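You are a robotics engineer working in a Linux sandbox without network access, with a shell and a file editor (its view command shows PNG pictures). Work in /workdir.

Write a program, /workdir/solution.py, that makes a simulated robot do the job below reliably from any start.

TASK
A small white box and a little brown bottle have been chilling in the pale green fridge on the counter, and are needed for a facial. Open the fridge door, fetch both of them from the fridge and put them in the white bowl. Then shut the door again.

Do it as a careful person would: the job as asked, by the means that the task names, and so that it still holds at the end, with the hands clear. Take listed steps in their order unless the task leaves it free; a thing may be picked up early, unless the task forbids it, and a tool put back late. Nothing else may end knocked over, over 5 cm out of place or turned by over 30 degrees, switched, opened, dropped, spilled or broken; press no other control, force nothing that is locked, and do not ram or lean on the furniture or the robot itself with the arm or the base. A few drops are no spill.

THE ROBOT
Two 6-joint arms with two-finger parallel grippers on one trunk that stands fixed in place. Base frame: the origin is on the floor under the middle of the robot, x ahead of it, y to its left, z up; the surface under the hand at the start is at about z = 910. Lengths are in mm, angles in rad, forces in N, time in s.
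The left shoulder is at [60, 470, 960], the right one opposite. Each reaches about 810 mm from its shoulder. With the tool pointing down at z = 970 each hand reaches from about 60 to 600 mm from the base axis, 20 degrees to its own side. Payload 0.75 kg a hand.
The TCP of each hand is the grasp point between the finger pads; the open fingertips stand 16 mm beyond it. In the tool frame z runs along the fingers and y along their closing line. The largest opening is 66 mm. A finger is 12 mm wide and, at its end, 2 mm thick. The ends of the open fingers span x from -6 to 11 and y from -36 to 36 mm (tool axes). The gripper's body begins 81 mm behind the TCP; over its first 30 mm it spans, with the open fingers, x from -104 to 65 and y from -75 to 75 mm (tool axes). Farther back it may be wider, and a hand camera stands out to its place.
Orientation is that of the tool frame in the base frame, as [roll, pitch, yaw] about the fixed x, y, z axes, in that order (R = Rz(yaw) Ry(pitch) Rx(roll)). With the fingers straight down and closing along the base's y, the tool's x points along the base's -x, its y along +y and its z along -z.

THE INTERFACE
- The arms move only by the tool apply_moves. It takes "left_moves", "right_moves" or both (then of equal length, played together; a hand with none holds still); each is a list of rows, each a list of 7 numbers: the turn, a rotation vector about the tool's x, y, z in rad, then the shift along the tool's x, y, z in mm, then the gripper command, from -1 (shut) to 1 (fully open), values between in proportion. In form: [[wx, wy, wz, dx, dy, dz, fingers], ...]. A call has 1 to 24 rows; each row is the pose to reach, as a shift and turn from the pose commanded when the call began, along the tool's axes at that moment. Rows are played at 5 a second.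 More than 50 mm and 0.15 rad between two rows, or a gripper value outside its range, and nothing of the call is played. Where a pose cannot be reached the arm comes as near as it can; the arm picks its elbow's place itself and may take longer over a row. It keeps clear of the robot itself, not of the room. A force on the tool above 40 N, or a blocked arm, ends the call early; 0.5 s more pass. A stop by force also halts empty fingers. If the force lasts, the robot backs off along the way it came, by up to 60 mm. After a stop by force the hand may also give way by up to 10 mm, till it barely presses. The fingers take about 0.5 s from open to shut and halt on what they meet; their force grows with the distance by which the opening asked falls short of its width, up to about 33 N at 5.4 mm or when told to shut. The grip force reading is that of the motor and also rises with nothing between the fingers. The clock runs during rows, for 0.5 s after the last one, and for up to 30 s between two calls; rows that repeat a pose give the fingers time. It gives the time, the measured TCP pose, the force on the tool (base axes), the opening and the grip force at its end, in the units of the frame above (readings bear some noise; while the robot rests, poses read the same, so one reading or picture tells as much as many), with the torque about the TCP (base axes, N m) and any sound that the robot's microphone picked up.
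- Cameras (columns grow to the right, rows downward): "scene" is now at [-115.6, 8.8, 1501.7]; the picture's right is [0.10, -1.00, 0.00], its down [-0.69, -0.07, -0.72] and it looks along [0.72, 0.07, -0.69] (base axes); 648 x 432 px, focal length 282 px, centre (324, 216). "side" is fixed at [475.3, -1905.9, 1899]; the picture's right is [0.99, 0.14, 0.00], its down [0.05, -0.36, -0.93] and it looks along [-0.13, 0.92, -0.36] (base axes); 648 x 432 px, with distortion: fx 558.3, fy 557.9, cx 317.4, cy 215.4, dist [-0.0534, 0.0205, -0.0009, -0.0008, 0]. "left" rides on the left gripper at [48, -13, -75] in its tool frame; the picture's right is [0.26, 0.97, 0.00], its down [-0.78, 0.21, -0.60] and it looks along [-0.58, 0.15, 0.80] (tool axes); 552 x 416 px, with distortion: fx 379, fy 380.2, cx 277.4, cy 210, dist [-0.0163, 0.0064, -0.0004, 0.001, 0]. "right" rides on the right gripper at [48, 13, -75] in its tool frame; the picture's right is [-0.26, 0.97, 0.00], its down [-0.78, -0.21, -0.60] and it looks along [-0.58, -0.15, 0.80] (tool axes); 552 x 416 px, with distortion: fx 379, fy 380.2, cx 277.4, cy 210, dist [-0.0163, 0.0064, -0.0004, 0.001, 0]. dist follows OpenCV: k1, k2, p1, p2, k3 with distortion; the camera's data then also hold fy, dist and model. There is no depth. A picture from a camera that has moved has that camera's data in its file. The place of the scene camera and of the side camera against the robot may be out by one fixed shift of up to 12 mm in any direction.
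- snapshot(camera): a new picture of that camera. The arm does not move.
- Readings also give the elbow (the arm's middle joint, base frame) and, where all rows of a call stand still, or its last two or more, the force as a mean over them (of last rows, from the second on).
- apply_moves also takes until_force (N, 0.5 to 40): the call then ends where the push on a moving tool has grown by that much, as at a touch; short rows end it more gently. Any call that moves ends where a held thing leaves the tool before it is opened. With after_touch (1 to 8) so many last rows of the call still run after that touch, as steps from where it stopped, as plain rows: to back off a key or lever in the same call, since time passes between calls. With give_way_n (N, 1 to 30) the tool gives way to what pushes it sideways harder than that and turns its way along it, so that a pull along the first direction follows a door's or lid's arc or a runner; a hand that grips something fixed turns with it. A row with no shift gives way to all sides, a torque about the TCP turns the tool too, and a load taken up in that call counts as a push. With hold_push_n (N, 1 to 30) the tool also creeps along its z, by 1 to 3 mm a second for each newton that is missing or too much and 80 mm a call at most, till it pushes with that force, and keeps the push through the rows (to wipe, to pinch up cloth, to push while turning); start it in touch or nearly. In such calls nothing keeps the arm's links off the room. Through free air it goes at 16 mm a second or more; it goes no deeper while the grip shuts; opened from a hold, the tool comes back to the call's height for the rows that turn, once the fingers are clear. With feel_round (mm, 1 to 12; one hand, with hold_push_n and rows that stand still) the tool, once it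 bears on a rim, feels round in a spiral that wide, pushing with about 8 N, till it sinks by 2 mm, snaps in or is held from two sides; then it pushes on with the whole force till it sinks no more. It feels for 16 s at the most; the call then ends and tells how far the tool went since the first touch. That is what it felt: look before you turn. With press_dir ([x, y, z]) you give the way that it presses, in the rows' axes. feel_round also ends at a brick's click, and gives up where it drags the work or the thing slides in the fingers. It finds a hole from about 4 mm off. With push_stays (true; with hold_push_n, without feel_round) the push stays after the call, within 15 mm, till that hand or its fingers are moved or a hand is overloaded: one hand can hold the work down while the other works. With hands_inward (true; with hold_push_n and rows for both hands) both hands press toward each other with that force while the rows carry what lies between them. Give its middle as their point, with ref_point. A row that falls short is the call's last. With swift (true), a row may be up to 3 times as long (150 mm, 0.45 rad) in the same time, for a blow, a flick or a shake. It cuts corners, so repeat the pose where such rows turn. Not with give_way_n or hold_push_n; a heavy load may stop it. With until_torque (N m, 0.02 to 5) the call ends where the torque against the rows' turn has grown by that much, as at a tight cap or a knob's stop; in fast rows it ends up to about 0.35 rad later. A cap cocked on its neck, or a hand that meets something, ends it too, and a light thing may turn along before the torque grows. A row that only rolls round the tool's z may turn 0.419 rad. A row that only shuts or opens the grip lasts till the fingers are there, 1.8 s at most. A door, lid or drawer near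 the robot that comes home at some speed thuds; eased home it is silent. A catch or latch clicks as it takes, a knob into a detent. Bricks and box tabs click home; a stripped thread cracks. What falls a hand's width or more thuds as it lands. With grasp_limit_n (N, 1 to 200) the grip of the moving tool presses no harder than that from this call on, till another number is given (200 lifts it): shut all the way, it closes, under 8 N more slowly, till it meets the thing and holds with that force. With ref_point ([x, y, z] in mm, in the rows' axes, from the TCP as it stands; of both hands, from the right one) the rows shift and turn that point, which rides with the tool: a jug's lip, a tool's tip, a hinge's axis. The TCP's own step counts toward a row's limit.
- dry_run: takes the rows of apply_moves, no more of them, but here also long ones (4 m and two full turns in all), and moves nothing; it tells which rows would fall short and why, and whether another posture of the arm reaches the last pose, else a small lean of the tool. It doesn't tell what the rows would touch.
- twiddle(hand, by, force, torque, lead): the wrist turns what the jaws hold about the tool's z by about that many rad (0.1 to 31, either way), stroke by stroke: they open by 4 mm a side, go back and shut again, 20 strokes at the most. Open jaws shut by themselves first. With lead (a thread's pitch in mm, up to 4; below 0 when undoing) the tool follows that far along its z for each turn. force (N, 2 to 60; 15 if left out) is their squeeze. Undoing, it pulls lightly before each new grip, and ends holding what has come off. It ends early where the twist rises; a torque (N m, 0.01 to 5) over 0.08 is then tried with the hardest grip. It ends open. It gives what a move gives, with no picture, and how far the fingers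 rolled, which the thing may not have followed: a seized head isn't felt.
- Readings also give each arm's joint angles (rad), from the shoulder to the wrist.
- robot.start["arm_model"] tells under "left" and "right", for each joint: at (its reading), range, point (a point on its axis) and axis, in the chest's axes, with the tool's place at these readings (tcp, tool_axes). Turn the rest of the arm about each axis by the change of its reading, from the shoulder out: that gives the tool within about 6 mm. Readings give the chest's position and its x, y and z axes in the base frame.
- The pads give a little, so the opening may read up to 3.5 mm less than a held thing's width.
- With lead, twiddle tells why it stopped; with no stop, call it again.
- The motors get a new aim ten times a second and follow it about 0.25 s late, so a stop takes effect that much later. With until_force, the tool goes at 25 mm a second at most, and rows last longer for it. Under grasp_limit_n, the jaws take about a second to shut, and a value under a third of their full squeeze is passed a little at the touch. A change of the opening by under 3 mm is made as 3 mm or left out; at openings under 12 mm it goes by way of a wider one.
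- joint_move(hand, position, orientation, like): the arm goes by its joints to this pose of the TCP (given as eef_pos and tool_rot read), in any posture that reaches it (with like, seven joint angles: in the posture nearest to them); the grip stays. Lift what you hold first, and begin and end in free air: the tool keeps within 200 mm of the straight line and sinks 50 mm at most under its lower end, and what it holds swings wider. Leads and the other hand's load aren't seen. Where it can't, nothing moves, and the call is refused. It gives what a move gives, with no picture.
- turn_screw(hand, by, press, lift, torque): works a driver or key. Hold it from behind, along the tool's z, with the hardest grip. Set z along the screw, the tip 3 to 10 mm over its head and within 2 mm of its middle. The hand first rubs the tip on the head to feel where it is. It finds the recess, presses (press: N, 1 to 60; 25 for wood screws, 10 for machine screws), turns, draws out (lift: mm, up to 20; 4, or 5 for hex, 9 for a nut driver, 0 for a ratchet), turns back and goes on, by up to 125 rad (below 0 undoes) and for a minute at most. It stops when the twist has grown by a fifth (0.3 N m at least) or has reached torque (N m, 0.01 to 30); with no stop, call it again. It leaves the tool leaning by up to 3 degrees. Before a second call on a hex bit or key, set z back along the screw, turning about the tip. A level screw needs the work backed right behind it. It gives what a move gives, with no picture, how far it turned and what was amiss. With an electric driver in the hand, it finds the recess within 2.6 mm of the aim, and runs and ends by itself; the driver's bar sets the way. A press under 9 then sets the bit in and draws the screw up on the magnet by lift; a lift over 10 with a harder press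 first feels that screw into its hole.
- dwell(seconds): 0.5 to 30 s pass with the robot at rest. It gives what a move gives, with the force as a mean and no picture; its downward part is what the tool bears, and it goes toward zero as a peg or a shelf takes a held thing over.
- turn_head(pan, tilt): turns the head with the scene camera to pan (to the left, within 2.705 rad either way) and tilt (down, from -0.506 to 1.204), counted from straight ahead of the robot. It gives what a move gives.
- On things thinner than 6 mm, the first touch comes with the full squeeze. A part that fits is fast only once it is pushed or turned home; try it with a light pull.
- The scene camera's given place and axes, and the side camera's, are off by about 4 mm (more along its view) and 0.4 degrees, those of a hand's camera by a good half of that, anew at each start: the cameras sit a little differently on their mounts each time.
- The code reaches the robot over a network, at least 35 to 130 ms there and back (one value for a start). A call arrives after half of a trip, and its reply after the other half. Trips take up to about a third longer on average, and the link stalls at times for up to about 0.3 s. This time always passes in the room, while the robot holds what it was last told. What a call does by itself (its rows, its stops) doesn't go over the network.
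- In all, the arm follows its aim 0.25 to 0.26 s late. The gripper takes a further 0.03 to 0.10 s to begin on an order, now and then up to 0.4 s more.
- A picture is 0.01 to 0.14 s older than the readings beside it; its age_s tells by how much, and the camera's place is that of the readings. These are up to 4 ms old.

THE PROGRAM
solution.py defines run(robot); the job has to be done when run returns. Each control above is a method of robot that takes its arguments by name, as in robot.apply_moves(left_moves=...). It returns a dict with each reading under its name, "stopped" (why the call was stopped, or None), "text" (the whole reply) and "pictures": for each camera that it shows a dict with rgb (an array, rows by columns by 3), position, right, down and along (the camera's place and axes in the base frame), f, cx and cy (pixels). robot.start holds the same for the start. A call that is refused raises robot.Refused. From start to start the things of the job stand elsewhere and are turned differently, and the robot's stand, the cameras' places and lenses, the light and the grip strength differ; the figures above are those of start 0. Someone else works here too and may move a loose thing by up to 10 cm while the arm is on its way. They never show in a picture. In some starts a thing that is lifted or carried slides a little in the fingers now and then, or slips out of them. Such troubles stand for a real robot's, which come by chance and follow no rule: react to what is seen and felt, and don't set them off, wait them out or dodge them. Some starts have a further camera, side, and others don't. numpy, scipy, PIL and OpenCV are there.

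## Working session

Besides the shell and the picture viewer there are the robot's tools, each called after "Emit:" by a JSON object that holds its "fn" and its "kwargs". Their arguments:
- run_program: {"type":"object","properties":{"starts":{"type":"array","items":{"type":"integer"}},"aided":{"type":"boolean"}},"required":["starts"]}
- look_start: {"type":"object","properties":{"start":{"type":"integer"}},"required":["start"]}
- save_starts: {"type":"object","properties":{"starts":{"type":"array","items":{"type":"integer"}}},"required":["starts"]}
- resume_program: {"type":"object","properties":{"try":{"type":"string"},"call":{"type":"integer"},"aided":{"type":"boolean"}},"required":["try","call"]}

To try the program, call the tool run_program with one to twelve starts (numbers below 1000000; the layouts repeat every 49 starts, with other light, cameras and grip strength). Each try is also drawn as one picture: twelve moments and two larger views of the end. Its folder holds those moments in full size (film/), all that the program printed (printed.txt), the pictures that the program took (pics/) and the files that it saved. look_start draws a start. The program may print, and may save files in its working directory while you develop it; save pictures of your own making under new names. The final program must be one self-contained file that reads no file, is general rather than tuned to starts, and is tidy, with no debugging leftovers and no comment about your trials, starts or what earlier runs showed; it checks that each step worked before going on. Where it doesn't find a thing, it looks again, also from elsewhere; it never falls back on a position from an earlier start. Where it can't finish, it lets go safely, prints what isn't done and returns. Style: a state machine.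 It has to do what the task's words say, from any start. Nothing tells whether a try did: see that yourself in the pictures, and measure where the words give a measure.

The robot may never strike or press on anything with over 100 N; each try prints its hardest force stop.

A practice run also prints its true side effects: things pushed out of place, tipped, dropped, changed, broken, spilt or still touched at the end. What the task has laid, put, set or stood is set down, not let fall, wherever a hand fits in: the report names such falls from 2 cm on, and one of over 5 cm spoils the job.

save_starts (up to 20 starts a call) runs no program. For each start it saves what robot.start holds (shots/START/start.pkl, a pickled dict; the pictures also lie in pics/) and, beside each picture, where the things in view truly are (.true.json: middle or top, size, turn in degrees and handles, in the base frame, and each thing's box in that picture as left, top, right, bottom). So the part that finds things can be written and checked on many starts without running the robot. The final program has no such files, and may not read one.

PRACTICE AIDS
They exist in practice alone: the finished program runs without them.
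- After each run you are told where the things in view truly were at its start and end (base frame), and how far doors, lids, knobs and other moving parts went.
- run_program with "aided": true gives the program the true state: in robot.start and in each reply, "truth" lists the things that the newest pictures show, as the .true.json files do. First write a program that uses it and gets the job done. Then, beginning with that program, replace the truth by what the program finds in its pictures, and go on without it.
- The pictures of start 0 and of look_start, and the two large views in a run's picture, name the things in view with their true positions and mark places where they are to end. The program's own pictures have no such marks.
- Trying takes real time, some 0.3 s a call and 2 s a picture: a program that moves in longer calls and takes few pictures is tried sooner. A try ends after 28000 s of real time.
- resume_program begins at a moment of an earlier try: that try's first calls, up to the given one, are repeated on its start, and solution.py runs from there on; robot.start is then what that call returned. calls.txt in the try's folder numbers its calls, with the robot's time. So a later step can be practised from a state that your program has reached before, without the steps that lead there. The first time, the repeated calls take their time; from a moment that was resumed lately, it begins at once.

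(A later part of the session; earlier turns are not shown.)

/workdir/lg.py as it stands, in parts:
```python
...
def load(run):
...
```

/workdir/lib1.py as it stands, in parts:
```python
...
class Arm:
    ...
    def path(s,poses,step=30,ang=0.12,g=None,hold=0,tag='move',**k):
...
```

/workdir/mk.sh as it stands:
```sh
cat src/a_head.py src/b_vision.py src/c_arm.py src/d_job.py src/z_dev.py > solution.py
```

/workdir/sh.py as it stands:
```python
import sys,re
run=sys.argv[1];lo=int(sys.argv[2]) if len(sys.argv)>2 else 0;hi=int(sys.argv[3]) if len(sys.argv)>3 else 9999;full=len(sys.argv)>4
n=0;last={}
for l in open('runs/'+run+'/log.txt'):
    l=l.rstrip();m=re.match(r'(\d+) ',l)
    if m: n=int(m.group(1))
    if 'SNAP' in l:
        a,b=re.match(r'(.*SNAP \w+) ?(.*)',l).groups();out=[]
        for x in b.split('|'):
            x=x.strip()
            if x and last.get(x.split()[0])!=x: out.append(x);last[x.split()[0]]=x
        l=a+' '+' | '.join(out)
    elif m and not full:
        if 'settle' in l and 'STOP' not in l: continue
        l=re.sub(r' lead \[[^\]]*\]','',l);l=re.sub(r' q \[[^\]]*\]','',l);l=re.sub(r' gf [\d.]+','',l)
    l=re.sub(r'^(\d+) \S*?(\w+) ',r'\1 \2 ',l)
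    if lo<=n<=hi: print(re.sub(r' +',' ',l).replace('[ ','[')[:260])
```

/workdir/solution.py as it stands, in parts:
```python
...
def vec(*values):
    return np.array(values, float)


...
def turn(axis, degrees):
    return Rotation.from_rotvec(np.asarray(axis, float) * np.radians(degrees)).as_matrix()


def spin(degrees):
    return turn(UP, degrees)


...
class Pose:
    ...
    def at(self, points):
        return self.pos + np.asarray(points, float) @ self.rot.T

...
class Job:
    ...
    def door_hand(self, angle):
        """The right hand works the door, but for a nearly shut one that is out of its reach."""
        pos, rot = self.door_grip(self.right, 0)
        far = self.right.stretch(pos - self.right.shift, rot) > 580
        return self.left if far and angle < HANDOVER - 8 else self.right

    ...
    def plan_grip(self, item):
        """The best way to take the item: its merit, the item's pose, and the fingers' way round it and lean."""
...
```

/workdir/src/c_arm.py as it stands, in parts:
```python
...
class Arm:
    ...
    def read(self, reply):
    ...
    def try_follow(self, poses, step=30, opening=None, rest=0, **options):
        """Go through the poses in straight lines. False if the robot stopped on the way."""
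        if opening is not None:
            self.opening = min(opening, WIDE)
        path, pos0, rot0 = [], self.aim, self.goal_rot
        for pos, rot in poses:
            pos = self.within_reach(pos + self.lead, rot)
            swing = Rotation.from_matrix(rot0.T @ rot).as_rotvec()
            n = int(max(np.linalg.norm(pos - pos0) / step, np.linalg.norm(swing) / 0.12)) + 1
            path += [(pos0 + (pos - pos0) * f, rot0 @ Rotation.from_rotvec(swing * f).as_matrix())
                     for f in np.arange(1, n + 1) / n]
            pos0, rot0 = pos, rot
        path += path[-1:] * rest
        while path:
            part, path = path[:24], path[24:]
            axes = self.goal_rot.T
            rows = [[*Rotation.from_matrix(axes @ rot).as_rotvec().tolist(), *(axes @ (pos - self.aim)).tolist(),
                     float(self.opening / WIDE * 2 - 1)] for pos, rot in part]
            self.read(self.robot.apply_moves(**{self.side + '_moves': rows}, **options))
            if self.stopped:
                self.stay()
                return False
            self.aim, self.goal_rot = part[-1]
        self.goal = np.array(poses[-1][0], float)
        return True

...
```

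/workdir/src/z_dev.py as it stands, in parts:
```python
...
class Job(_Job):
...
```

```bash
        log('   slid %.1f q%.2f' % (slid, share))
        self.angle = 8.0
        return (arm.pos - start) @ out > 18 and slid < 11

    def hold_fridge(self, arm):
        """Lay the shut fingers on the edge of the fridge's top and bear down a little."""
        spot = self.fridge.at((-90, 120 * arm.sign, 325))
        rot = tool(bearing(spot - arm.shoulder) - 15 * arm.sign, 10)
        arm.follow([(spot - rot[:, 2] * 170 + UP * 40, rot), (spot + UP * 50, rot), (spot + UP * 15, rot)], step=40, opening=0)
        for _ in range(12):
            arm.move(arm.goal - UP * 6)
            if arm.force[2] > 20:
                return
        raise Trouble("I can't feel the top of the fridge")

    def release_fridge(self, arm):
        above = flat(arm.goal) + UP * (COUNTER + 380)
        arm.try_follow([(above, arm.goal_rot), (above - flat(arm.goal_rot[:, 2]) * 170, arm.goal_rot)])
        self.park(arm)

    def swing(self, arm, angle):
        while abs(angle - self.angle) > 0.1:
            end = self.angle + np.clip(angle - self.angle, -32, 32)
            arm.follow([self.door_grip(arm, a) for a in np.linspace(self.angle, end, 9)[1:]], step=25)
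            self.angle = end
            self.check_handle(arm)

    def press_home(self, arm):
        soft = self.soft_way(arm)
        for k in range(13):
            if arm.heard_click:
                break
            pos, rot = self.door_grip(arm, max(4.5 - 1.2 * k, -5))
            arm.try_follow([(pos - soft * 5 * max(0, k - 2), rot)])
        self.angle = 0.0

    # -- the items

    def room(self, pos, rot, item):
        """How far the left hand at this pose stays from everything but the item and what it rests on."""
        fingers = Pose(pos, rot).at(finger_points(item.opening))
        fingers[:, 2] += 14 * item.lying * (fingers[:, 2] < item.pose.pos[2] + 5)
        points = np.r_[fingers, Pose(pos, rot).at(HAND_BODY)]
        local = self.fridge.local(points)
        gaps = [gap_to_block(local, *block) for block in FRIDGE_BLOCKS]
        gaps += [gap_to_block(door_pose(self.fridge, self.angle).local(points), (0, 0, 0), (26, 267, 310)),
                 gap_to_column(self.bowl.local(points), BOWL_RADIUS, 0, BOWL_HEIGHT), points[:, 2].min() - COUNTER]
        gaps += [gap_to_column(other.pose.local(points), other.radius, -other.half_height, other.half_height)
                 for other in self.items if other is not item and other.pose]
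        return min(gaps)

    def plan_grip(self, item):
        """The best way to take the item: its merit, the item's pose, and the fingers' way round it and lean."""
        def merit(pose, around, lean):
            pos, rot = item.grip_pose(pose, around, lean)
            margin = min(self.left.leeway(pos + self.left.shift, rot), 16)
            if margin < -10 or rot[2, 2] > 0:
                return -100
            margin = min(margin, *(self.room(pos - rot[:, 2] * back, rot, item) + back / 10 for back in (0, 60)))
            over_counter = BOWL_FLOOR + item.half_height + item.grip_height + (HAND_BODY @ tool(0, lean, 180)[2]).min()
            askew = item.misfit(around) * (1 if item.lying else 0.05) + 30 * abs(rot[2, 1])
            return margin + 0.4 * (min(over_counter, 22) - 22) - askew - 0.03 * abs(lean - 20)

        poses = [item.pose]
        if item.lying and item.hull is CARTON:
            poses.append(Pose(item.pose.pos, spin(180) @ item.pose.rot))
        leans = np.r_[np.arange(7.5, 35, 2.5), np.arange(35, 76, 5)]
        ways = [(pose, around, lean) for pose in poses for around in range(-180, 180, 5) for lean in leans]
        return max(((merit(*way), *way) for way in ways), key=lambda plan: plan[0])

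    def over_bowl(self, lean):
        """The hand's axes over the bowl, and the level way in which its fingers point."""
        heading = bearing(self.bowl.pos - self.left.shoulder) + 25
        return tool(heading, lean, 180), spin(heading)[:, 0]

    def sight_bowl(self, lean):
        """Look into the bowl with the empty hand, and learn where the bowl is in that hand's readings."""
        arm = self.left
        rot, ahead = self.over_bowl(lean)
        shift = arm.shift if self.bowl_shift is None else self.bowl_shift
        for back, up in ((45, 150), (70, 190)):
            arm.move(self.bowl.pos + shift - ahead * back + UP * up, rot, step=40, opening=WIDE, rest=1)
            view = arm.look()
            rim = self.bowl.moved(shift + UP * BOWL_HEIGHT)
            seen, share = find_near(view, [('pale', BOWL[0][1] - UP * BOWL_HEIGHT)], rim, 45, twist=(2, 2, 0.1))
            log('   sight_bowl', seen.pos - rim.pos + shift, 'q%.2f' % share)
            if share > 0.6:
                self.bowl_shift = seen.pos - rim.pos + shift
                return view
        raise Trouble("the hand's camera doesn't show the bowl")

    def carry(self, poses, step):
        """Like following the poses, but on after a slide in the fingers."""
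        arm = self.left
        for pose in poses:
            for _ in range(3):
                arrived = arm.try_follow([pose], step=step)
                if not self.item.is_held(arm.width):
                    raise Trouble(f'the {self.item.name} slipped out of the fingers')
                if arrived:
                    break
            else:
                raise Trouble(f'the left arm was stopped: {arm.stopped}')

    def held_foot(self, lean):
        """Where the held item's foot is from the hand."""
        arm, item = self.left, self.item
        rot = arm.rot @ tool(0, lean, 180).T
        guess = Pose(arm.pos - arm.rot[:, 2] * item.depth - rot[:, 2] * item.grip_height, rot @ spin(-self.plan[2] if item.inside else 0))
        turns = [turn(arm.rot[:, 1], a) @ spin(b) for a in span(20, 10) for b in item.headings()]
        seen, share = find_near(arm.look(False), item.model(True, False), guess, 21, turns, (3, 3, 8))
        foot = (seen if share > 0.45 else guess).at(-UP * item.half_height) - arm.pos
        log('   held', seen.pos - guess.pos, Rotation.from_matrix(seen.rot @ guess.rot.T).as_rotvec() * 57.3, 'foot', foot, 'q%.2f' % share)
        return arm.goal_rot @ arm.rot.T @ foot

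    def withdraw(self):
        """Back the left hand out the way it came, and up."""
        arm = self.left
        if arm.pos[2] < WAITING[0][2] - 40:
            back = arm.goal - arm.goal_rot[:, 2] * 90
            if np.hypot(*arm.wrist(back, arm.goal_rot)[:2]) < 170:
                back = arm.goal
            arm.try_follow([(back + UP * 15, arm.goal_rot), (flat(back) + UP * max(back[2] + 15, COUNTER + 230), arm.goal_rot)])
        if np.linalg.norm(arm.pos - WAITING[0]) > 150:
            arm.try_follow([((arm.goal + WAITING[0] * 2) / 3, arm.goal_rot)], step=45)
        arm.travel(*WAITING)

    # -- states

    def survey(self):
        self.park(self.left)
        self.park(self.right)
        self.robot.turn_head(pan=HEAD_POSES[0][0], tilt=HEAD_POSES[0][1])
        for view in self.overviews():
            rough, _, _ = find_on_counter(view, SHUT_FRIDGE, Pose(vec(670, -50, COUNTER)), 260, 0)
            fridge, share, score = find_on_counter(view, SHUT_FRIDGE, rough, 28, 20)
            log('   fridge', fridge.pos, round(fridge.yaw, 1), 'q%.2f s%.2f' % (share, score))
            if share > 0.35 and self.see_bowl(view, 300):
                self.fridge = fridge
                return 'clear_way'
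        raise Trouble("I can't see the fridge and the bowl")

    def clear_way(self):
        """Draw the bowl aside with a finger, no farther than the door needs."""
        arm, moved = self.left, False
        for _ in range(3):
            away = flat(self.bowl.pos - self.fridge.at(HINGE))
            lack = DOOR_SWEEP + BOWL_RADIUS + 6 - np.linalg.norm(away)
            log('   lack %.1f' % lack)
            if lack < 4 or self.fridge.local(self.bowl.pos)[0] > HINGE[0] + 20:
                break
            away, moved = unit(away), True
            rot = tool(bearing(away) - 90, 85)
            self.park(arm)
            arm.move(self.bowl.pos + arm.shift + away * 45 + UP * 170, rot, step=45, opening=WIDE, rest=1)
            rim = self.bowl.moved(arm.shift + UP * BOWL_HEIGHT)
            seen, share = find_near(arm.look(), [('pale', BOWL[0][1] - UP * BOWL_HEIGHT)], rim, 45, twist=(2, 2, 0.1))
            log('   rim', seen.pos - rim.pos, 'q%.2f' % share)
            if share < 0.6:
                raise Trouble("the hand's camera doesn't show the bowl")
            arm.move(seen.pos + away * 42 + UP * 40, opening=0, rest=1)
            arm.move(seen.pos + away * 42, rest=1)
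            arm.settle()
            arm.move(seen.pos + away * (60 + lack), step=6, rest=1)
            arm.follow([(arm.goal - away * 15, rot), (arm.goal - away * 15 + UP * 120, rot)], step=25)
            self.park(arm)
            if not any(self.see_bowl(view) for view in self.overviews()):
                raise Trouble("I can't see the bowl")
        return 'shut_door' if self.before else 'open_door'

    def open_door(self):
        arm = self.door_hand(self.angle)
        if self.angle < 3:
            helper = self.right if arm is self.left else self.left
            if self.catch_is_stiff:
                self.hold_fridge(helper)
            self.take_handle(arm)
            free = self.unlatch(arm)
            if self.catch_is_stiff:
                self.release_fridge(helper)
            if not free:
                self.catch_is_stiff = True
                self.swing(arm, 0)
                raise Trouble('the door sticks')
        if arm is self.left:
            self.take_handle(arm)
            self.swing(arm, HANDOVER)
            self.leave_handle()
            self.see_door()
        self.take_handle(self.right)
        self.swing(self.right, DOOR_OPEN)
        self.right.grip(26)
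        return 'find_item'

    def find_item(self):
        wanted = [item for item in self.items if not item.in_bowl and self.tries[item.name] < 5]
        self.withdraw()
        view = self.overview()
        if not self.see_bowl(view):
            raise Trouble("I can't see the bowl")
        if not self.see_cabinet(view):
            raise Trouble("I can't see into the fridge")
        self.before = self.before or view
        if not wanted:
            return 'clear_way'
        for item in wanted:
            item.pose = None
            self.see_in_fridge(view, item)
        item = self.item = wanted[0]
        self.tries[item.name] += 1
        if not item.pose:
            changes = view.copy()
            changes.hide_unchanged(self.before)
            if not self.see_anywhere(changes, item):
                return 'check_bowl'
        return 'pick'

    def pick(self):
        arm, item = self.left, self.item
        self.plan = merit, item.pose, around, lean = self.plan_grip(item)
        pos, rot = item.grip_pose(item.pose, around, lean)
        log('   plan', item.name, 'merit %.1f' % merit, around, lean, 'room %.0f' % self.room(pos, rot, item), 'stretch %.0f' % arm.stretch(pos + arm.shift, rot))
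        if merit < -10:
            raise Trouble(f'the hand has no room to take the {item.name}')
        if self.bowl_shift is None:
            self.sight_bowl(lean)
            arm.shift = self.bowl_shift
        if np.abs(arm.joints(pos + arm.shift, rot) - arm.angles)[6] > 1.2:
            self.withdraw()
            arm.travel(WAITING[0] + vec(60, -60, -40), rot)
        guess, found = item.pose.moved(arm.shift), False
        pos, rot = item.grip_pose(guess, around, lean)
        arm.follow([(pos - rot[:, 2] * 130 + UP * 30, rot), (pos - rot[:, 2] * 100, rot)], step=45, opening=WIDE, rest=1)
        model = item.model(item.inside, item.lying)
        for reach, back, opening in ((45, 55, WIDE), (15, 25, item.opening), (10, 0, item.opening)):
            arm.settle()
            turns = [spin(a) for a in span(24, 8)] if item.lying and not found else [LEVEL]
            seen, share = find_near(arm.look(), model, guess, reach, turns, (4, 4, 10 if item.lying or item.hull is CARTON else 0.1))
            log('   item', seen.pos - item.pose.pos, Rotation.from_matrix(seen.rot @ item.pose.rot.T).as_rotvec() * 57.3, 'q%.2f' % share)
            if share < 0.4:
                raise Trouble(f"the {item.name} isn't where it was")
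            guess, found = seen, True
            if item.lying:
                rot = spin(bearing(seen.rot[:, 2]) - bearing(item.pose.rot[:, 2])) @ item.grip_pose(item.pose, around, lean)[1]
            pos = item.grip_pose(seen, around, lean)[0]
            arm.move(pos - rot[:, 2] * back, rot, step=20, opening=opening, rest=1)
        if not item.lying:
            arm.settle()
            arm.shift = guess.pos - item.pose.pos
        arm.grip(0, grasp_limit_n=item.squeeze)
        if not item.is_held(arm.width):
            raise Trouble(f'the fingers missed the {item.name}')
        out = -flat(rot[:, 2])
        self.carry([(pos + UP * 24 + out * 3, rot), (pos + UP * 28 + out * 55, rot), (pos + UP * 60 + out * 100, rot)], 15)
        if item.lying:
            self.withdraw()
        return 'place'

    def place(self):
        arm, item, lean = self.left, self.item, self.plan[3]
        first = not any(other.in_bowl for other in self.items)
        height = item.half_height + item.grip_height + (85 if first else 120)
        for back in (120, 170, 120):
            rot, ahead = self.over_bowl(lean)
            standoff = self.bowl.pos + self.bowl_shift - unit(flat(self.bowl.pos - arm.shoulder)) * back + UP * height
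            self.carry([(flat(arm.goal) + UP * standoff[2], arm.goal_rot), (standoff, rot)], 35)
            if self.see_bowl(self.overview()):
                break
        else:
            raise Trouble("I can't see the bowl")
        rot, ahead = self.over_bowl(lean)
        spot = self.bowl.pos + ahead * (19 if first else -17) + UP * BOWL_FLOOR
        foot = rot @ arm.goal_rot.T @ self.held_foot(lean)
        target = spot + self.bowl_shift - foot
        self.carry([(flat(target - ahead * 12) + UP * arm.goal[2], rot)], 25)
        self.see_bowl(self.overview())
        self.carry([(target - ahead * 3 + UP * 22, rot)], 15)
        arm.settle()
        self.carry([(target - UP * 2, rot)], 6)
        arm.grip(arm.width + 16)
        arm.move(arm.goal - rot[:, 2] * 35 + UP * 25, step=15)
        item.pose, item.inside = Pose(spot + UP * item.half_height), False
        return 'check_bowl'

    def check_bowl(self):
        item = self.item
        view = self.sight_bowl(min(self.plan[3], 30) if self.plan else 20)
        view.hidden[:] = 0
        view.hide(self.bowl.moved(self.bowl_shift).at(BOWL[0][1]), 0)
        inner, view.hidden = view.hidden > 0, np.zeros_like(view.hidden)
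        view.hide_fingers(self.left.pos, self.left.rot, self.left.width)
        marks = (inner & (view.hidden == 0) & (view.maps[item.colour] > 0.6)).sum()
        log('   marks', item.name, marks)
        item.in_bowl = marks > 120
        if not item.in_bowl:
            raise Trouble(f"I don't see the {item.name} in the bowl")
        return 'find_item'

    def shut_door(self):
        self.park(self.left)
        if self.door_hand(self.angle) is self.right:
            self.take_handle(self.right)
            self.right.heard_click = False
            if self.door_hand(0) is self.left:
                self.swing(self.right, HANDOVER)
                self.leave_handle()
                self.see_door()
        arm = self.door_hand(0)
        self.take_handle(arm)
        arm.heard_click = False
        self.swing(arm, min(self.angle, 6))
        self.press_home(arm)
        self.leave_handle()
        self.see_door()
        log('   shut? click', arm.heard_click, 'angle %.1f' % self.angle)
        self.door_is_shut = self.angle < (5 if arm.heard_click else 1.5)
        if not self.door_is_shut:
            raise Trouble('the door is still ajar')
        return 'finish'

    def regain_door(self):
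        self.leave_handle()
        self.park(self.left)
        self.park(self.right)
        self.see_door()
        return 'clear_way'

    def finish(self):
        undone = [f'the {item.name} is not in the bowl' for item in self.items if not item.in_bowl]
        if not self.door_is_shut:
            undone.append('the door may not be shut')
        print('Not done: ' + '; '.join(undone) if undone else 'Both are in the bowl and the door is shut.')
        return None

    def after_trouble(self, state):
        """The state to go on with after this one has failed."""
        if state in ('find_item', 'pick', 'place', 'check_bowl'):
            self.tries['fetch'] += 1
            if self.tries['fetch'] > 10:
                return 'shut_door'
            if state == 'place' and self.item.is_held(self.left.width):
                return 'place'
            self.left.grip(self.item.opening if self.item else WIDE)
            return 'find_item'
        self.tries[state] += 1
        if self.tries[state] > 3 or state == 'survey':
            return 'finish'
        return 'regain_door'


def run(robot):
    job = Job(robot)
    state = 'survey'
    while state:
        log('== ' + state)
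        try:
            state = getattr(job, state)()
        except (Trouble, robot.Refused) as trouble:
            print(f'{state}: {trouble}')
            log('!! %s: %s' % (state, trouble))
            state = job.after_trouble(state)
E
python3 - <<'E'
s=open('/workdir/src/z_dev.py').read()
s=s.replace("('follow', 'move', 'call', '<lambda>', '<listcomp>')","('follow', 'try_follow', 'move', 'call', '<lambda>', '<listcomp>', '<genexpr>')")
s=s.replace("'err', p - a.goal, 'lead', a.lead,","'lead', a.lead,")
s=s.replace("""                hs = [k""","""                hs = [k""")
open('/workdir/src/z_dev.py','w').write(s)
E
sh mk.sh; cat > t8.py <<'E'
from tv import *
for s in range(49):
    d=pickle.load(open(f'shots/{s}/start.pkl','rb'));T=truth(s);v=View(d['pictures']['scene']);v.hide_robot();t0=time.time()
    F=vec(*T['skincare fridge door']['pivot'][:2],910)-HINGE;B=vec(*T['manicure soak bowl']['centre'][:2],910)
    r,_,_=find_on_counter(v,SHUT_FRIDGE,Pose(vec(670,-50,910)),260,0);f,q,sc=find_on_counter(v,SHUT_FRIDGE,r,28,20);b,qb,sb=find_on_counter(v,BOWL,Pose(vec(420,230,910)),300,0)
    print(s,F[:2],B[:2],'d%.0f'%np.linalg.norm(B-F-HINGE),'err',(f.pos-F)[:2],round(f.yaw,1),'q%.2f'%q,'rel',((b.pos-B)-(f.pos-F))[:2],'q%.2f s%.2f'%(qb,sb),'L',np.round(d['left_eef_pos']),'R',np.round(d['right_eef_pos']))
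E
sed -i 's/^import pickle,glob/import copy,pickle,glob/' tv.py; python3 t8.py | tr -s ' ' | sed 's/\. / /g;s/\.\]/]/g'
```

```text
0 [620 -50] [364 211] d402 err [11.4 5.5] 0.2 q0.98 rel [2.3 2.7] q1.00 s0.70 L [ 301 470 1158] R [ 264 -121 1182]
1 [670 0] [487 298] d430 err [ 0.6 16.1] -0.0 q0.95 rel [1.9 6.1] q0.97 s0.60 L [ 265 120 1181] R [ 300 -470 1158]
2 [620 -50] [403 282] d466 err [8.1 9.2] 0.3 q0.78 rel [ 1.9 -0.7] q1.00 s0.69 L [ 301 470 1179] R [ 258 -133 1182]
3 [620 -50] [388 195] d382 err [-8 -2.9] 0.2 q0.54 rel [0.1 1.2] q1.00 s0.70 L [ 268 112 1182] R [ 304 -184 1182]
4 [670 50] [412 376] d466 err [ 5.9 -5.4] -0.3 q0.93 rel [1.8 4.6] q1.00 s0.69 L [ 306 179 1182] R [ 300 -470 1158]
5 [620 -50] [414 183] d367 err [-9.3 -4.8] 0.1 q0.76 rel [3.4 1.1] q0.98 s0.66 L [ 300 470 1158] R [ 263 -124 1181]
6 [620 -50] [347 194] d390 err [-3.4 6.9] 0.6 q0.78 rel [ 1.5 -3.5] q1.00 s0.70 L [ 300 470 1179] R [ 305 -181 1182]
7 [620 -50] [341 279] d474 err [ 9.5 10.3] 0.6 q1.00 rel [1.7 1.8] q1.00 s0.70 L [ 300 471 1176] R [ 268 -110 1181]
8 [720 50] [520 339] d422 err [ 6.3 -10.4] -0.3 q0.97 rel [6.3 1.1] q0.94 s0.64 L [ 291 203 1182] R [ 301 -470 1158]
9 [670 0] [367 246] d401 err [-9.5 0.9] 0.0 q0.82 rel [ 2.8 -2 ] q0.98 s0.70 L [ 303 185 1182] R [ 300 -470 1159]
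10 [ 620 -150] [345 131] d426 err [15.9 -1.1] 0.3 q0.94 rel [-0.1 1.5] q1.00 s0.70 L [ 300 470 1179] R [ 307 -285 1183]
11 [620 -50] [343 292] d486 err [10.6 0.1] -0.0 q1.00 rel [2.8 1.7] q0.96 s0.65 L [ 300 470 1158] R [ 300 -470 1158]
12 [620 -50] [350 212] d406 err [1.4 3.9] -0.1 q0.58 rel [1.9 2.8] q0.98 s0.70 L [ 268 110 1182] R [ 269 -110 1182]
13 [620 -50] [349 223] d417 err [ 8.4 -14.3] 0.4 q0.63 rel [2.8 4.3] q0.94 s0.70 L [ 263 124 1182] R [ 271 -104 1181]
14 [670 -50] [420 167] d358 err [ 1.6 -0.1] -0.6 q0.59 rel [3.4 2 ] q0.98 s0.70 L [ 270 108 1182] R [ 258 -131 1182]
15 [670 -50] [378 132] d337 err [-3.3 -5.7] 0.0 q0.99 rel [3.1 1.6] q1.00 s0.70 L [ 300 470 1176] R [ 264 -121 1181]
16 [670 0] [454 329] d463 err [-11.5 3.1] -0.7 q0.88 rel [7.8 3.4] q0.96 s0.64 L [ 268 114 1182] R [ 300 -470 1158]
17 [720 0] [404 213] d375 err [-10.6 14.9] 0.8 q0.79 rel [ 3.2 -1.4] q0.98 s0.70 L [ 300 471 1158] R [ 262 -124 1182]
18 [670 0] [384 222] d373 err [ 1.6 -9.2] -0.5 q1.00 rel [4.7 3.8] q1.00 s0.70 L [ 271 105 1181] R [ 300 -470 1158]
19 [620 50] [385 372] d459 err [ 9.3 10.6] 0.3 q0.96 rel [ 0.9 -1.1] q1.00 s0.70 L [ 299 191 1182] R [ 301 -471 1158]
20 [670 0] [365 318] d470 err [-11.7 -2.1] -0.3 q0.99 rel [5.1 1 ] q0.96 s0.70 L [ 259 130 1182] R [ 301 -470 1158]
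21 [620 -50] [428 245] d428 err [ 1.6 -5.2] 0.0 q0.89 rel [ 1.1 -0.4] q0.88 s0.67 L [ 301 470 1158] R [ 300 -470 1158]
22 [620 -50] [308 172] d381 err [6.9 6.7] 0.7 q0.77 rel [ 0.1 -3.3] q1.00 s0.70 L [ 300 470 1178] R [ 306 -180 1182]
23 [720 0] [403 257] d416 err [9.3 0.7] -0.2 q1.00 rel [3 3.4] q1.00 s0.68 L [ 262 125 1182] R [ 300 -470 1158]
24 [620 -50] [318 172] d378 err [10.7 0.5] -0.2 q0.89 rel [3.2 4 ] q0.95 s0.70 L [ 300 470 1179] R [ 298 -191 1182]
25 [670 0] [438 317] d453 err [ 4.5 -5.9] -0.5 q0.96 rel [2.8 0.4] q1.00 s0.68 L [ 265 119 1181] R [ 300 -470 1159]
26 [720 50] [487 214] d303 err [7.2 7.7] 0.1 q0.95 rel [0.8 1.4] q0.95 s0.63 L [ 298 193 1182] R [ 301 -470 1159]
27 [620 -50] [376 226] d415 err [-0.8 10.8] 0.4 q0.47 rel [ 0.8 -0.9] q1.00 s0.70 L [ 270 108 1181] R [ 307 -176 1182]
28 [620 -50] [296 196] d408 err [ 1.2 -11.6] 0.0 q0.99 rel [2.3 1.1] q0.97 s0.70 L [ 300 470 1178] R [ 305 -180 1182]
29 [ 670 -100] [405 193] d435 err [ -9.3 -11.8] -0.1 q0.99 rel [2.6 2.8] q1.00 s0.70 L [ 300 470 1158] R [ 297 -195 1182]
30 [620 -50] [323 245] d445 err [-0.9 10.2] -0.3 q0.97 rel [4.6 2.3] q1.00 s0.70 L [ 264 121 1181] R [ 264 -123 1181]
31 [670 0] [405 261] d404 err [ 0.5 -2.2] -0.4 q0.82 rel [-0.4 0.2] q1.00 s0.66 L [ 252 144 1183] R [ 301 -470 1158]
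32 [620 -50] [382 193] d381 err [-6 -2.4] -0.2 q0.77 rel [2.5 1.1] q1.00 s0.70 L [ 267 114 1181] R [ 270 -106 1181]
33 [670 0] [375 282] d432 err [-2.6 -0.6] -0.2 q0.65 rel [7.2 0.4] q1.00 s0.70 L [ 270 108 1182] R [ 267 -114 1182]
34 [620 -50] [346 208] d404 err [-1.6 12.1] 0.5 q0.99 rel [ 0.6 -1.1] q0.98 s0.70 L [ 300 470 1177] R [ 255 -138 1182]
35 [620 -50] [361 287] d477 err [-7 -0.8] -0.1 q0.95 rel [3.6 3.6] q0.96 s0.65 L [ 261 128 1182] R [ 254 -140 1183]
36 [720 50] [464 318] d409 err [-7.7 12.6] 0.1 q1.00 rel [-0.4 0.7] q0.95 s0.67 L [ 283 214 1182] R [ 300 -470 1158]
37 [620 -50] [350 259] d452 err [ 7.9 -11.2] 0.8 q0.94 rel [-2.3 -0.6] q0.98 s0.70 L [ 262 123 1182] R [ 261 -128 1182]
38 [670 0] [487 308] d440 err [-1.2 -8.4] -0.0 q0.67 rel [ 2.2 -1.6] q0.91 s0.62 L [ 263 124 1182] R [ 271 -104 1181]
39 [720 0] [410 309] d463 err [ 1.8 10.1] 0.2 q0.86 rel [ 0.3 -1.5] q1.00 s0.67 L [ 260 131 1181] R [ 300 -470 1158]
40 [720 50] [482 227] d316 err [ -7.1 -11.8] -0.1 q0.97 rel [ 2.2 -0.1] q0.95 s0.62 L [ 292 202 1182] R [ 301 -470 1159]
41 [620 -50] [300 212] d422 err [12.1 7.4] 0.7 q0.97 rel [0.5 0.4] q1.00 s0.70 L [ 264 121 1182] R [ 261 -127 1182]
42 [620 -50] [329 162] d365 err [-8.7 0.8] 1.1 q0.52 rel [ 1.2 -3.8] q1.00 s0.70 L [ 300 471 1179] R [ 254 -142 1182]
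43 [620 -50] [340 258] d454 err [1.1 6.5] 0.2 q0.99 rel [3 0.9] q1.00 s0.70 L [ 266 118 1182] R [ 269 -109 1181]
44 [ 670 -100] [376 141] d393 err [-4.6 0.2] 0.0 q0.98 rel [2.2 0.3] q1.00 s0.70 L [ 300 470 1158] R [ 288 -206 1183]
45 [620 -50] [336 200] d399 err [16.7 -2.9] 0.6 q1.00 rel [1.8 0.2] q0.95 s0.70 L [ 300 470 1178] R [ 270 -106 1181]
46 [620 -50] [429 246] d429 err [-16.7 60.1] 1.0 q0.29 rel [ 4 -61.6] q0.98 s0.64 L [ 270 107 1182] R [ 271 -104 1181]
47 [670 0] [381 234] d385 err [7.7 1.1] -0.1 q0.98 rel [2.7 1 ] q0.96 s0.70 L [ 304 182 1182] R [ 301 -470 1158]
48 [720 50] [463 212] d307 err [-0.5 3.5] -0.3 q0.73 rel [ 3.3 -2.2] q1.00 s0.68 L [ 305 182 1182] R [ 301 -470 1158]
```

```bash
cd /workdir && python3 - <<'E'
s=open('src/c_arm.py').read()
s=s.replace("        path += path[-1:] * rest\n","        path += path[-1:] * rest\n        self.goal = np.array(poses[-1][0], float)\n").replace("        self.goal = np.array(poses[-1][0], float)\n        return True","        return True")
open('src/c_arm.py','w').write(s)
s=open('src/z_dev.py').read()
s=s.replace("'lead', a.lead,","'err', p - a.goal, 'lead', a.lead,")
open('src/z_dev.py','w').write(s)
E
sh mk.sh; cat > t9.py <<'E'
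exec(open('solution.py').read())
import pickle,time
log=print
class R: pass
r=R();r.start=pickle.load(open('shots/0/start.pkl','rb'))
for f,b in [((620,-50),(364,211)),((620,-150),(345,131)),((620,50),(385,372)),((670,-100),(376,141)),((670,-50),(378,132)),((670,0),(384,222)),((670,50),(412,376)),((720,0),(404,213)),((720,50),(479,250))]:
    j=Job(r);j.fridge=Pose(vec(*f,910));j.bowl=Pose(vec(*b,910));j.angle=95
    j.items[0].pose=Pose(j.fridge.at((-120,45,48+46.5)));j.items[1].pose=Pose(j.fridge.at((-120,-20,48+52.5)));t=time.time()
    p=j.plan_grip(j.items[0]);j.items[0].pose=Pose(j.bowl.at((20,0,53)));q=j.plan_grip(j.items[1]);print(f,j.door_hand(0).side,round(p[0],1),p[2:],round(q[0],1),q[2:],round(time.time()-t,1))
j=Job(r);j.fridge=Pose(vec(670,-50,910));j.bowl=Pose(vec(378,132,910));j.angle=95
for it in j.items:
  for xy in ((437,34),(470,0),(420,-60),(330,20)):
    out=[]
    for a in range(0,360,45):
        it.pose=Pose(vec(*xy,925),spin(a)@turn((0,1,0),90));p=j.plan_grip(it);out.append('%d:%.0f(%d,%d)'%(a,p[0],p[2],p[3]))
    print(it.name,xy,*out)
  it.pose=None
E
python3 t9.py
```

```text
(620, -50) right 6.4 (-15, np.float64(32.5)) 12.4 (-20, np.float64(17.5)) 0.6
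(620, -150) right 0.9 (-25, np.float64(27.5)) -9.3 (-60, np.float64(15.0)) 0.4
(620, 50) right 6.4 (-15, np.float64(32.5)) 15.7 (-5, np.float64(22.5)) 0.9
(670, -100) right 3.1 (-20, np.float64(30.0)) -4.8 (-45, np.float64(17.5)) 0.4
(670, -50) right 6.4 (-15, np.float64(32.5)) 8.3 (-30, np.float64(20.0)) 0.5
(670, 0) right 6.4 (-15, np.float64(32.5)) 15.1 (-10, np.float64(20.0)) 0.6
(670, 50) right 6.4 (-15, np.float64(32.5)) 15.7 (-5, np.float64(22.5)) 0.7
(720, 0) right 6.4 (-15, np.float64(32.5)) 8.9 (-25, np.float64(20.0)) 0.5
(720, 50) left 6.4 (-15, np.float64(32.5)) 15.4 (-10, np.float64(22.5)) 0.5
bottle (437, 34) 0:-24(-30,27) 45:-7(0,27) 90:-21(5,27) 135:-19(-20,27) 180:-17(-30,30) 225:-1(15,45) 270:-23(30,12) 315:-100(-180,7)
bottle (470, 0) 0:-40(-35,15) 45:-17(-15,35) 90:-6(0,30) 135:0(0,15) 180:13(0,27) 225:-6(25,30) 270:-37(45,7) 315:-100(-180,7)
bottle (420, -60) 0:-31(-45,15) 45:-4(-20,27) 90:10(0,27) 135:16(0,30) 180:14(0,45) 225:-13(35,30) 270:-52(55,7) 315:-100(-180,7)
bottle (330, 20) 0:-6(-5,30) 45:-18(25,27) 90:-19(-20,27) 135:1(0,45) 180:16(0,30) 225:11(5,30) 270:-11(5,7) 315:-16(0,7)
box (437, 34) 0:-21(0,65) 45:-7(5,20) 90:-23(0,30) 135:-16(0,20) 180:-21(0,65) 225:-7(5,20) 270:-23(0,30) 315:-16(0,20)
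box (470, 0) 0:9(0,20) 45:-27(20,20) 90:-4(0,20) 135:9(0,12) 180:9(0,20) 225:-27(20,20) 270:-4(0,20) 315:9(0,12)
box (420, -60) 0:15(0,45) 45:-22(-15,22) 90:6(0,20) 135:16(0,22) 180:15(0,45) 225:-22(-15,22) 270:6(0,20) 315:16(0,22)
box (330, 20) 0:16(0,22) 45:11(0,20) 90:-12(0,7) 135:-4(0,35) 180:16(0,22) 225:11(0,20) 270:-12(0,7) 315:-4(0,35)
```

Emit:
{"fn": "run_program", "kwargs": {"starts": [0,15,8,46], "aided": true}}

```text
start 0: the program ran to its end; ended at 122 s after 104 calls; force stops 0; side effects: none; picture: runs/015_start0/film.png
truly, at the start (base frame, mm): skincare fridge door middle [463.0, -49.0, 1070.0], turned to 0.0 degrees (shut 0.0, open 115.0); manicure soak bowl middle [364.0, 211.0, 938.0], turned 3.0 degrees; coconut oil bottle middle [430.0, 510.0, 979.0], turned -90.0 degrees; cooling globe middle [400.0, 410.0, 972.0], turned 90.0 degrees; almond oil bottle middle [430.0, 610.0, 979.0], turned -90.0 degrees; cooling globe middle [520.0, 410.0, 972.0], turned 90.0 degrees; teal wax pot middle [400.0, 730.0, 954.0], turned 90.0 degrees; skincare fridge power switch middle [530.0, -189.0, 960.0], turned to -10.0 degrees (shut -10.0, open 10.0); jade roller stone middle [550.0, 295.0, 921.0], turned to 1.6 degrees (shut 0.0, open 360.0); massage oil warmer power switch middle [626.0, 555.0, 945.0], turned to -10.0 degrees (shut -10.0, open 10.0); skincare fridge middle [620.0, -50.0, 1065.0], turned -90.0 degrees; jade roller middle [550.0, 233.0, 918.0], turned 180.0 degrees; massage oil warmer middle [680.0, 550.0, 965.0], turned -90.0 degrees
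truly, at the end (base frame, mm): skincare fridge door middle [471.0, -82.0, 1070.0], turned to 0.0 degrees (shut 0.0, open 115.0); lavender oil bottle middle [506.0, -36.0, 1005.0], turned 113.0 degrees; manicure soak bowl middle [364.0, 211.0, 938.0], turned 3.0 degrees; eye gel box middle [355.0, 217.0, 966.0], turned 94.0 degrees; coconut oil bottle middle [430.0, 510.0, 979.0], turned -90.0 degrees; cooling globe middle [400.0, 410.0, 972.0], turned 90.0 degrees; almond oil bottle middle [430.0, 610.0, 979.0], turned -90.0 degrees; cooling globe middle [520.0, 410.0, 972.0], turned 90.0 degrees; teal wax pot middle [400.0, 730.0, 954.0], turned 90.0 degrees; jade roller stone middle [550.0, 295.0, 921.0], turned to 1.6 degrees (shut 0.0, open 360.0); skincare fridge power switch middle [555.0, -212.0, 960.0], turned to -10.0 degrees (shut -10.0, open 10.0)
truly, parts that move: skincare fridge door turns from 0 (shut) to 115 (open) degrees: 0 at the start, 0 to 83.2 on the way, 0 at the end; skincare fridge power switch turns from -10 (shut) to 10 (open) degrees: -10 at the start, -10 to -10 on the way, -10 at the end; jade roller stone turns from 0 (shut) to 360 (open) degrees: 1.6 at the start, 1.6 to 1.6 on the way, 1.6 at the end; massage oil warmer power switch turns from -10 (shut) to 10 (open) degrees: -10 at the start, -10 to -10 on the way, -10 at the end
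check_bowl: I don't see the bottle in the bowl
check_bowl: I don't see the bottle in the bowl
check_bowl: I don't see the bottle in the bowl
check_bowl: I don't see the bottle in the bowl
check_bowl: I don't see the bottle in the bowl
Not done: the bottle is not in the bowl

start 15: the program ran to its end; ended at 138 s after 116 calls; force stops 0; side effects: none; picture: runs/015_start15/film.png
truly, at the start (base frame, mm): skincare fridge door middle [513.0, -49.0, 1070.0], turned to 0.0 degrees (shut 0.0, open 115.0); manicure soak bowl middle [378.0, 132.0, 938.0], turned 133.0 degrees; coconut oil bottle middle [480.0, 510.0, 979.0], turned -90.0 degrees; cooling globe middle [450.0, 410.0, 972.0], turned 90.0 degrees; almond oil bottle middle [480.0, 610.0, 979.0], turned -90.0 degrees; cooling globe middle [570.0, 410.0, 972.0], turned 90.0 degrees; teal wax pot middle [450.0, 730.0, 954.0], turned 90.0 degrees; skincare fridge power switch middle [580.0, -189.0, 960.0], turned to -10.0 degrees (shut -10.0, open 10.0); jade roller stone middle [600.0, 295.0, 921.0], turned to 1.6 degrees (shut 0.0, open 360.0); skincare fridge middle [670.0, -50.0, 1065.0], turned -90.0 degrees; massage oil warmer power switch middle [676.0, 555.0, 945.0], turned to -10.0 degrees (shut -10.0, open 10.0)
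truly, at the end (base frame, mm): skincare fridge door middle [527.0, -89.0, 1070.0], turned to 0.0 degrees (shut 0.0, open 115.0); lavender oil bottle middle [557.0, -41.0, 1005.0], turned 109.0 degrees; manicure soak bowl middle [389.0, 134.0, 938.0], turned 127.0 degrees; eye gel box middle [389.0, 128.0, 949.0], turned 67.0 degrees; cooling globe middle [450.0, 410.0, 972.0], turned 90.0 degrees; coconut oil bottle middle [480.0, 510.0, 979.0], turned -90.0 degrees; almond oil bottle middle [480.0, 610.0, 979.0], turned -90.0 degrees; cooling globe middle [570.0, 410.0, 972.0], turned 90.0 degrees; teal wax pot middle [450.0, 730.0, 954.0], turned 90.0 degrees
truly, parts that move: skincare fridge door turns from 0 (shut) to 115 (open) degrees: 0 at the start, 0 to 84.1 on the way, 0 at the end; skincare fridge power switch turns from -10 (shut) to 10 (open) degrees: -10 at the start, -10 to -10 on the way, -10 at the end; jade roller stone turns from 0 (shut) to 360 (open) degrees: 1.6 at the start, 1.6 to 1.6 on the way, 1.6 at the end; massage oil warmer power switch turns from -10 (shut) to 10 (open) degrees: -10 at the start, -10 to -10 on the way, -10 at the end
check_bowl: I don't see the bottle in the bowl
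check_bowl: I don't see the bottle in the bowl
check_bowl: I don't see the bottle in the bowl
check_bowl: I don't see the bottle in the bowl
check_bowl: I don't see the bottle in the bowl
Not done: the bottle is not in the bowl

start 8: the program ran to its end; ended at 158 s after 130 calls; force stops 0; side effects: none; picture: runs/015_start8/film.png
truly, at the start (base frame, mm): skincare fridge door middle [563.0, 51.0, 1070.0], turned to 0.0 degrees (shut 0.0, open 115.0); manicure soak bowl middle [520.0, 339.0, 938.0], turned 76.0 degrees; cooling globe middle [500.0, 510.0, 972.0], turned 90.0 degrees
truly, at the end (base frame, mm): skincare fridge door middle [562.0, 53.0, 1070.0], turned to 0.0 degrees (shut 0.0, open 115.0); manicure soak bowl middle [520.0, 339.0, 938.0], turned 76.0 degrees; eye gel box middle [537.0, 342.0, 966.0], turned 101.0 degrees; cooling globe middle [500.0, 510.0, 972.0], turned 90.0 degrees; coconut oil bottle middle [530.0, 610.0, 979.0], turned -90.0 degrees; almond oil bottle middle [530.0, 710.0, 979.0], turned -90.0 degrees; cooling globe middle [620.0, 510.0, 972.0], turned 90.0 degrees
truly, parts that move: skincare fridge door turns from 0 (shut) to 115 (open) degrees: 0 at the start, 0 to 92.7 on the way, 0 at the end; jade roller stone turns from 0 (shut) to 360 (open) degrees: 1.6 at the start, 1.6 to 1.6 on the way, 1.6 at the end; massage oil warmer power switch turns from -10 (shut) to 10 (open) degrees: -10 at the start, -10 to -10 on the way, -10 at the end
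check_bowl: I don't see the bottle in the bowl
pick: the hand has no room to take the bottle
pick: the hand has no room to take the bottle
pick: the hand has no room to take the bottle
pick: the hand has no room to take the bottle
Not done: the bottle is not in the bowl

start 46: the program ran to its end; ended at 77 s after 77 calls; force stops 0; side effects: none; picture: runs/015_start46/film.png
truly, at the start (base frame, mm): skincare fridge door middle [463.0, -49.0, 1070.0], turned to 0.0 degrees (shut 0.0, open 115.0); manicure soak bowl middle [429.0, 246.0, 938.0], turned -179.0 degrees; skincare fridge power switch middle [530.0, -189.0, 960.0], turned to -10.0 degrees (shut -10.0, open 10.0); skincare fridge middle [620.0, -50.0, 1065.0], turned -90.0 degrees; jade roller middle [550.0, 233.0, 918.0], turned 180.0 degrees; cooling globe middle [400.0, 410.0, 972.0], turned 90.0 degrees; jade roller stone middle [550.0, 295.0, 921.0], turned to 1.6 degrees (shut 0.0, open 360.0)
truly, at the end (base frame, mm): skincare fridge door middle [461.0, -56.0, 1070.0], turned to 0.0 degrees (shut 0.0, open 115.0); manicure soak bowl middle [429.0, 246.0, 938.0], turned -179.0 degrees; coconut oil bottle middle [430.0, 510.0, 979.0], turned -90.0 degrees; cooling globe middle [400.0, 410.0, 972.0], turned 90.0 degrees; almond oil bottle middle [430.0, 610.0, 979.0], turned -90.0 degrees; cooling globe middle [520.0, 410.0, 972.0], turned 90.0 degrees; teal wax pot middle [400.0, 730.0, 954.0], turned 90.0 degrees; jade roller stone middle [550.0, 295.0, 921.0], turned to 1.6 degrees (shut 0.0, open 360.0); skincare fridge power switch middle [538.0, -191.0, 960.0], turned to -10.0 degrees (shut -10.0, open 10.0)
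truly, parts that move: skincare fridge door turns from 0 (shut) to 115 (open) degrees: 0 at the start, 0 to 98.5 on the way, 0 at the end; skincare fridge power switch turns from -10 (shut) to 10 (open) degrees: -10 at the start, -10 to -10 on the way, -10 at the end; jade roller stone turns from 0 (shut) to 360 (open) degrees: 1.6 at the start, 1.6 to 1.6 on the way, 1.6 at the end
find_item: I can't see into the fridge
find_item: I can't see into the fridge
find_item: I can't see into the fridge
find_item: I can't see into the fridge
find_item: I can't see into the fridge
find_item: I can't see into the fridge
find_item: I can't see into the fridge
find_item: I can't see into the fridge
find_item: I can't see into the fridge
find_item: I can't see into the fridge
find_item: I can't see into the fridge
Not done: the bottle is not in the bowl; the box is not in the bowl
```

```bash
cd /workdir && python3 sh.py 015_start0 4 45 | cut -c1-170;  for s in 15 8 46; do echo; grep -E "see_cab|see_in|!!|slid|handle \[|lack|rim" runs/015_start$s/log.txt | head -12; done
```

```text
4 overview SNAP scene door [463, -49, 1070] 0.0 | bowl [364, 211, 938] 3.0 | fridge [620, -50, 1065] -90.0
 fridge [630.5 -45.3 910. ] -0.1 q0.98 s0.65
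 see_bowl [377. 219.1 910. ] q1.00 s0.70
== clear_way
 lack -60.3
== open_door
5 travel r t6 at [260.1 -453.2 1204.3] err [0.1 -3.2 4.3] F [7.4 -0.8 11.1] w 66.0
6 take_handle r t9 at [316.5 18.4 1107.1] err [-2.2 -5.1 6. ] F [-4.3 -16.6 -3.7] w 66.0
8 look SNAP right 
 handle [23.5 3.5 19.6] q0.85
9 take_handle r t12 at [390.1 45.4 1104.3] err [-0.7 0.7 2.4] F [-8.4 -19.3 -4.4] w 66.0
11 look SNAP right 
 handle [17.9 2.4 6.9] q0.60
12 take_handle r t15 at [423.8 59.3 1071.9] err [-1.1 1.3 -1.9] F [-8.7 -19. -3. ] w 38.1
14 take_handle r t17 at [431.5 78.4 1065.6] err [-15.5 12.3 0.3] F [-21.2 -24.6 -3.6] w 37.6
15 grip r t18 at [440.3 72.6 1065.5] err [-6.7 6.5 0.2] F [-18.4 -25.8 0.5] w 7.8
16 unlatch r t19 at [438.7 71.4 1065.9] err [9.5 -3.8 0.6] F [11.6 8.3 2.3] w 7.8
 advance 1.6 T 7.3
17 unlatch r t20 at [437.5 70.5 1066. ] err [15.5 -7.2 0.7] F [16.7 12.9 3.5] w 7.8
 advance 2.8 T 10.2
18 unlatch r t20 at [435.7 69.1 1066.2] err [20.8 -11.2 0.9] F [19.9 14.1 4.5] w 7.8
 advance 4.6 T 12.6
19 unlatch r t21 at [433.9 68.4 1066. ] err [26.2 -14.4 0.7] F [19.4 7.3 1.8] w 7.7
 advance 6.4 T 14.9
20 unlatch r t22 at [429.2 68.1 1066. ] err [28.6 -17.3 0.7] F [13.9 -2.5 4.5] w 7.7
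 advance 11.1 T 13.7
21 unlatch r t23 at [420.8 66.8 1065.4] err [15. -10.8 -0. ] F [8.1 10.5 6. ] w 7.8
 advance 19.5 T 3.3
22 unlatch r t24 at [415.9 66. 1065.2] err [9.5 -6. -0.3] F [6.7 13.1 6. ] w 7.8
 advance 24.4 T 1.0
23 unlatch r t25 at [411.1 65.3 1064.6] err [4. -0.8 -0.9] F [6.8 15.4 6.2] w 8.0
 advance 29.2 T 0.2
24 overview SNAP scene door [446, -44, 1070] 5.6 | fridge [617, -46, 1065] -90.0
 slid 3.5 q0.56
25 grip r t26 at [411. 65.2 1064.5] err [3.9 -0.9 -1. ] F [5. 15.1 5.1] w 8.0
26 swing r t28 at [289.7 3. 1058.4] err [-2.9 5.8 -8. ] F [3.6 18.3 1.3] w 8.2
27 swing r t30 at [221.2 -116.8 1055.3] err [-10.4 5.8 -11.1] F [-3.5 18. 0.3] w 8.0
28 swing r t32 at [228.2 -218.7 1057. ] err [-4.3 1.2 -9.4] F [5.3 10.4 -0.2] w 8.2
29 grip r t34 at [228.4 -219.6 1057. ] err [-4.1 0.3 -9.4] F [-1.3 0.4 -0.3] w 26.2
== find_item
30 withdraw l t36 at [271.3 351.1 1204. ] err [-2. 1.1 4. ] F [-5. 5.8 -14.3] w 66.0
31 travel l t38 at [280.4 297.5 1199.3] err [7.1 -52.5 -0.7] F [2.2 -9.1 9.5] w 66.0
32 overview SNAP scene door [337, -191, 1070] 83.0 | fridge [625, -57, 1065] -84.0 | bottle [501, -24, 1005] 96.0 | box [508, -89, 1010] 96.0
 see_bowl [377. 219.2 910. ] q1.00 s0.70
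 see_cabinet [633.2 -53.2 910. ] 4.9 q0.70 s0.37
 see_in_fridge bottle [513.8 -18.3 1004.5] s0.16
 see_in_fridge box [519.7 -87. 1010.5] s0.34
== check_bowl
33 sight_bowl l t40 at [333.7 229.9 1064. ] err [0.5 0.3 4. ] F [-1.9 -2.9 6.9] w 66.0
34 look SNAP left 
 sight_bowl [-17.6 -16.2 9.1] q1.00
 marks bottle 0
!! check_bowl: I don't see the bottle in the bowl
35 grip l t42 at [334. 230.3 1063.5] err [0.8 0.7 3.5] F [-2.6 -0.2 4.8] w 46.1
== find_item
36 withdraw l t43 at [249.5 247.5 1133.8] err [-1.4 -1.6 -6.2] F [2.9 -0.5 -9.4] w 46.1
37 travel l t44 at [279.6 294.8 1194.7] err [-0.4 -5.2 -5.3] F [1. -0.7 -8.6] w 46.1
38 overview SNAP scene 
 see_bowl [377. 219.2 910. ] q1.00 s0.70
 see_cabinet [634.1 -52.6 910. ] 5.0 q0.62 s0.39
 see_in_fridge bottle [514.8 -20.9 1004.5] s0.16
 see_in_fridge box [520.6 -86.6 1010.5] s0.35
 see_anywhere bottle False False 491 [404. 532. 956.5] [0. 0. 1.] s0.03
 see_anywhere bottle False True 385 [716. 524. 924.5] [-0.3 1. 0. ] s0.05
== check_bowl
39 sight_bowl l t46 at [313.1 212.9 1072.5] err [-2.5 -0.5 3.4] F [-2.7 -2.5 7.2] w 66.0
40 look SNAP left 
 sight_bowl [-16.6 -17.6 11.8] q1.00
 marks bottle 0
!! check_bowl: I don't see the bottle in the bowl
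41 grip l t48 at [313.5 213.4 1072. ] err [-2.1 -0. 2.9] F [-2.1 0. 4.1] w 46.1
== find_item
42 withdraw l t49 at [234.2 231.7 1132.9] err [0.9 -1.2 -7.1] F [2. 0. -8.5] w 46.1
43 travel l t50 at [279.5 295. 1193.8] err [-0.5 -5. -6.2] F [1.8 0. -8.2] w 46.1
44 overview SNAP scene 
 see_bowl [377. 219.2 910. ] q1.00 s0.70
 see_cabinet [633.7 -53. 910. ] 5.0 q0.64 s0.39
 see_in_fridge bottle [514.5 -21.1 1004.5] s0.17
 see_in_fridge box [520.2 -86.9 1010.5] s0.34
 see_anywhere bottle False False 467 [400. 528. 956.5] [0. 0. 1.] s0.03
 see_anywhere bottle False True 382 [640. 472. 924.5] [0.7 0.7 0. ] s0.03
== check_bowl
45 sight_bowl l t52 at [317.2 212.4 1072.8] err [0.6 0.4 1. ] F [-2.1 -2.9 7.1] w 66.0

   lack 7.9
   rim [-4.7  1.5  2.3] q0.65
   lack -3.3
   handle [31.  -6.4 10.5] q0.88
   handle [33.5 -0.9 16.8] q0.71
   slid 1.2 q0.52
   see_cabinet [667.9 -65.1 910. ] 7.2 q0.75 s0.33
   see_in_fridge bottle [ 547.6  -38.  1004.5] s0.04
   see_in_fridge box [ 555.5 -100.5 1010.5] s0.32
!! check_bowl: I don't see the bottle in the bowl
   see_cabinet [668.2 -64.7 910. ] 6.9 q0.65 s0.34
   see_in_fridge bottle [ 544.   -37.5 1004.5] s0.04

   lack -78.0
   handle [26.5 39.8 -2.6] q0.88
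   handle [ 8.5 33.7 -5.1] q0.81
   slid 0.9 q0.63
   see_cabinet [711.9  39.3 910. ] 0.1 q0.45 s0.19
   handle [-7.  50.8  6.3] q0.71
   handle [-10.1  35.3   8.5] q0.72
   see_cabinet [723.   40.3 910. ] -0.5 q0.77 s0.46
   see_in_fridge bottle [ 594.2  -54.6 1004.5] s0.03
   see_in_fridge box [ 598.8   17.3 1010.5] s0.33
!! check_bowl: I don't see the bottle in the bowl
   see_cabinet [722.6  40.2 910. ] -0.5 q0.77 s0.45

   lack -83.0
   handle [ 42.1 -14.3 -16.8] q0.69
   handle [ 38.9 -12.3  -7.8] q0.79
   slid 4.8 q0.25
   see_cabinet [606.7 -49.9 910. ] 2.4 q0.34 s0.25
!! find_item: I can't see into the fridge
   see_cabinet [606.6 -49.6 910. ] 2.5 q0.35 s0.26
!! find_item: I can't see into the fridge
   see_cabinet [606.6 -49.1 910. ] 2.7 q0.33 s0.26
!! find_item: I can't see into the fridge
   see_cabinet [606.6 -49.1 910. ] 2.7 q0.33 s0.26
!! find_item: I can't see into the fridge
```

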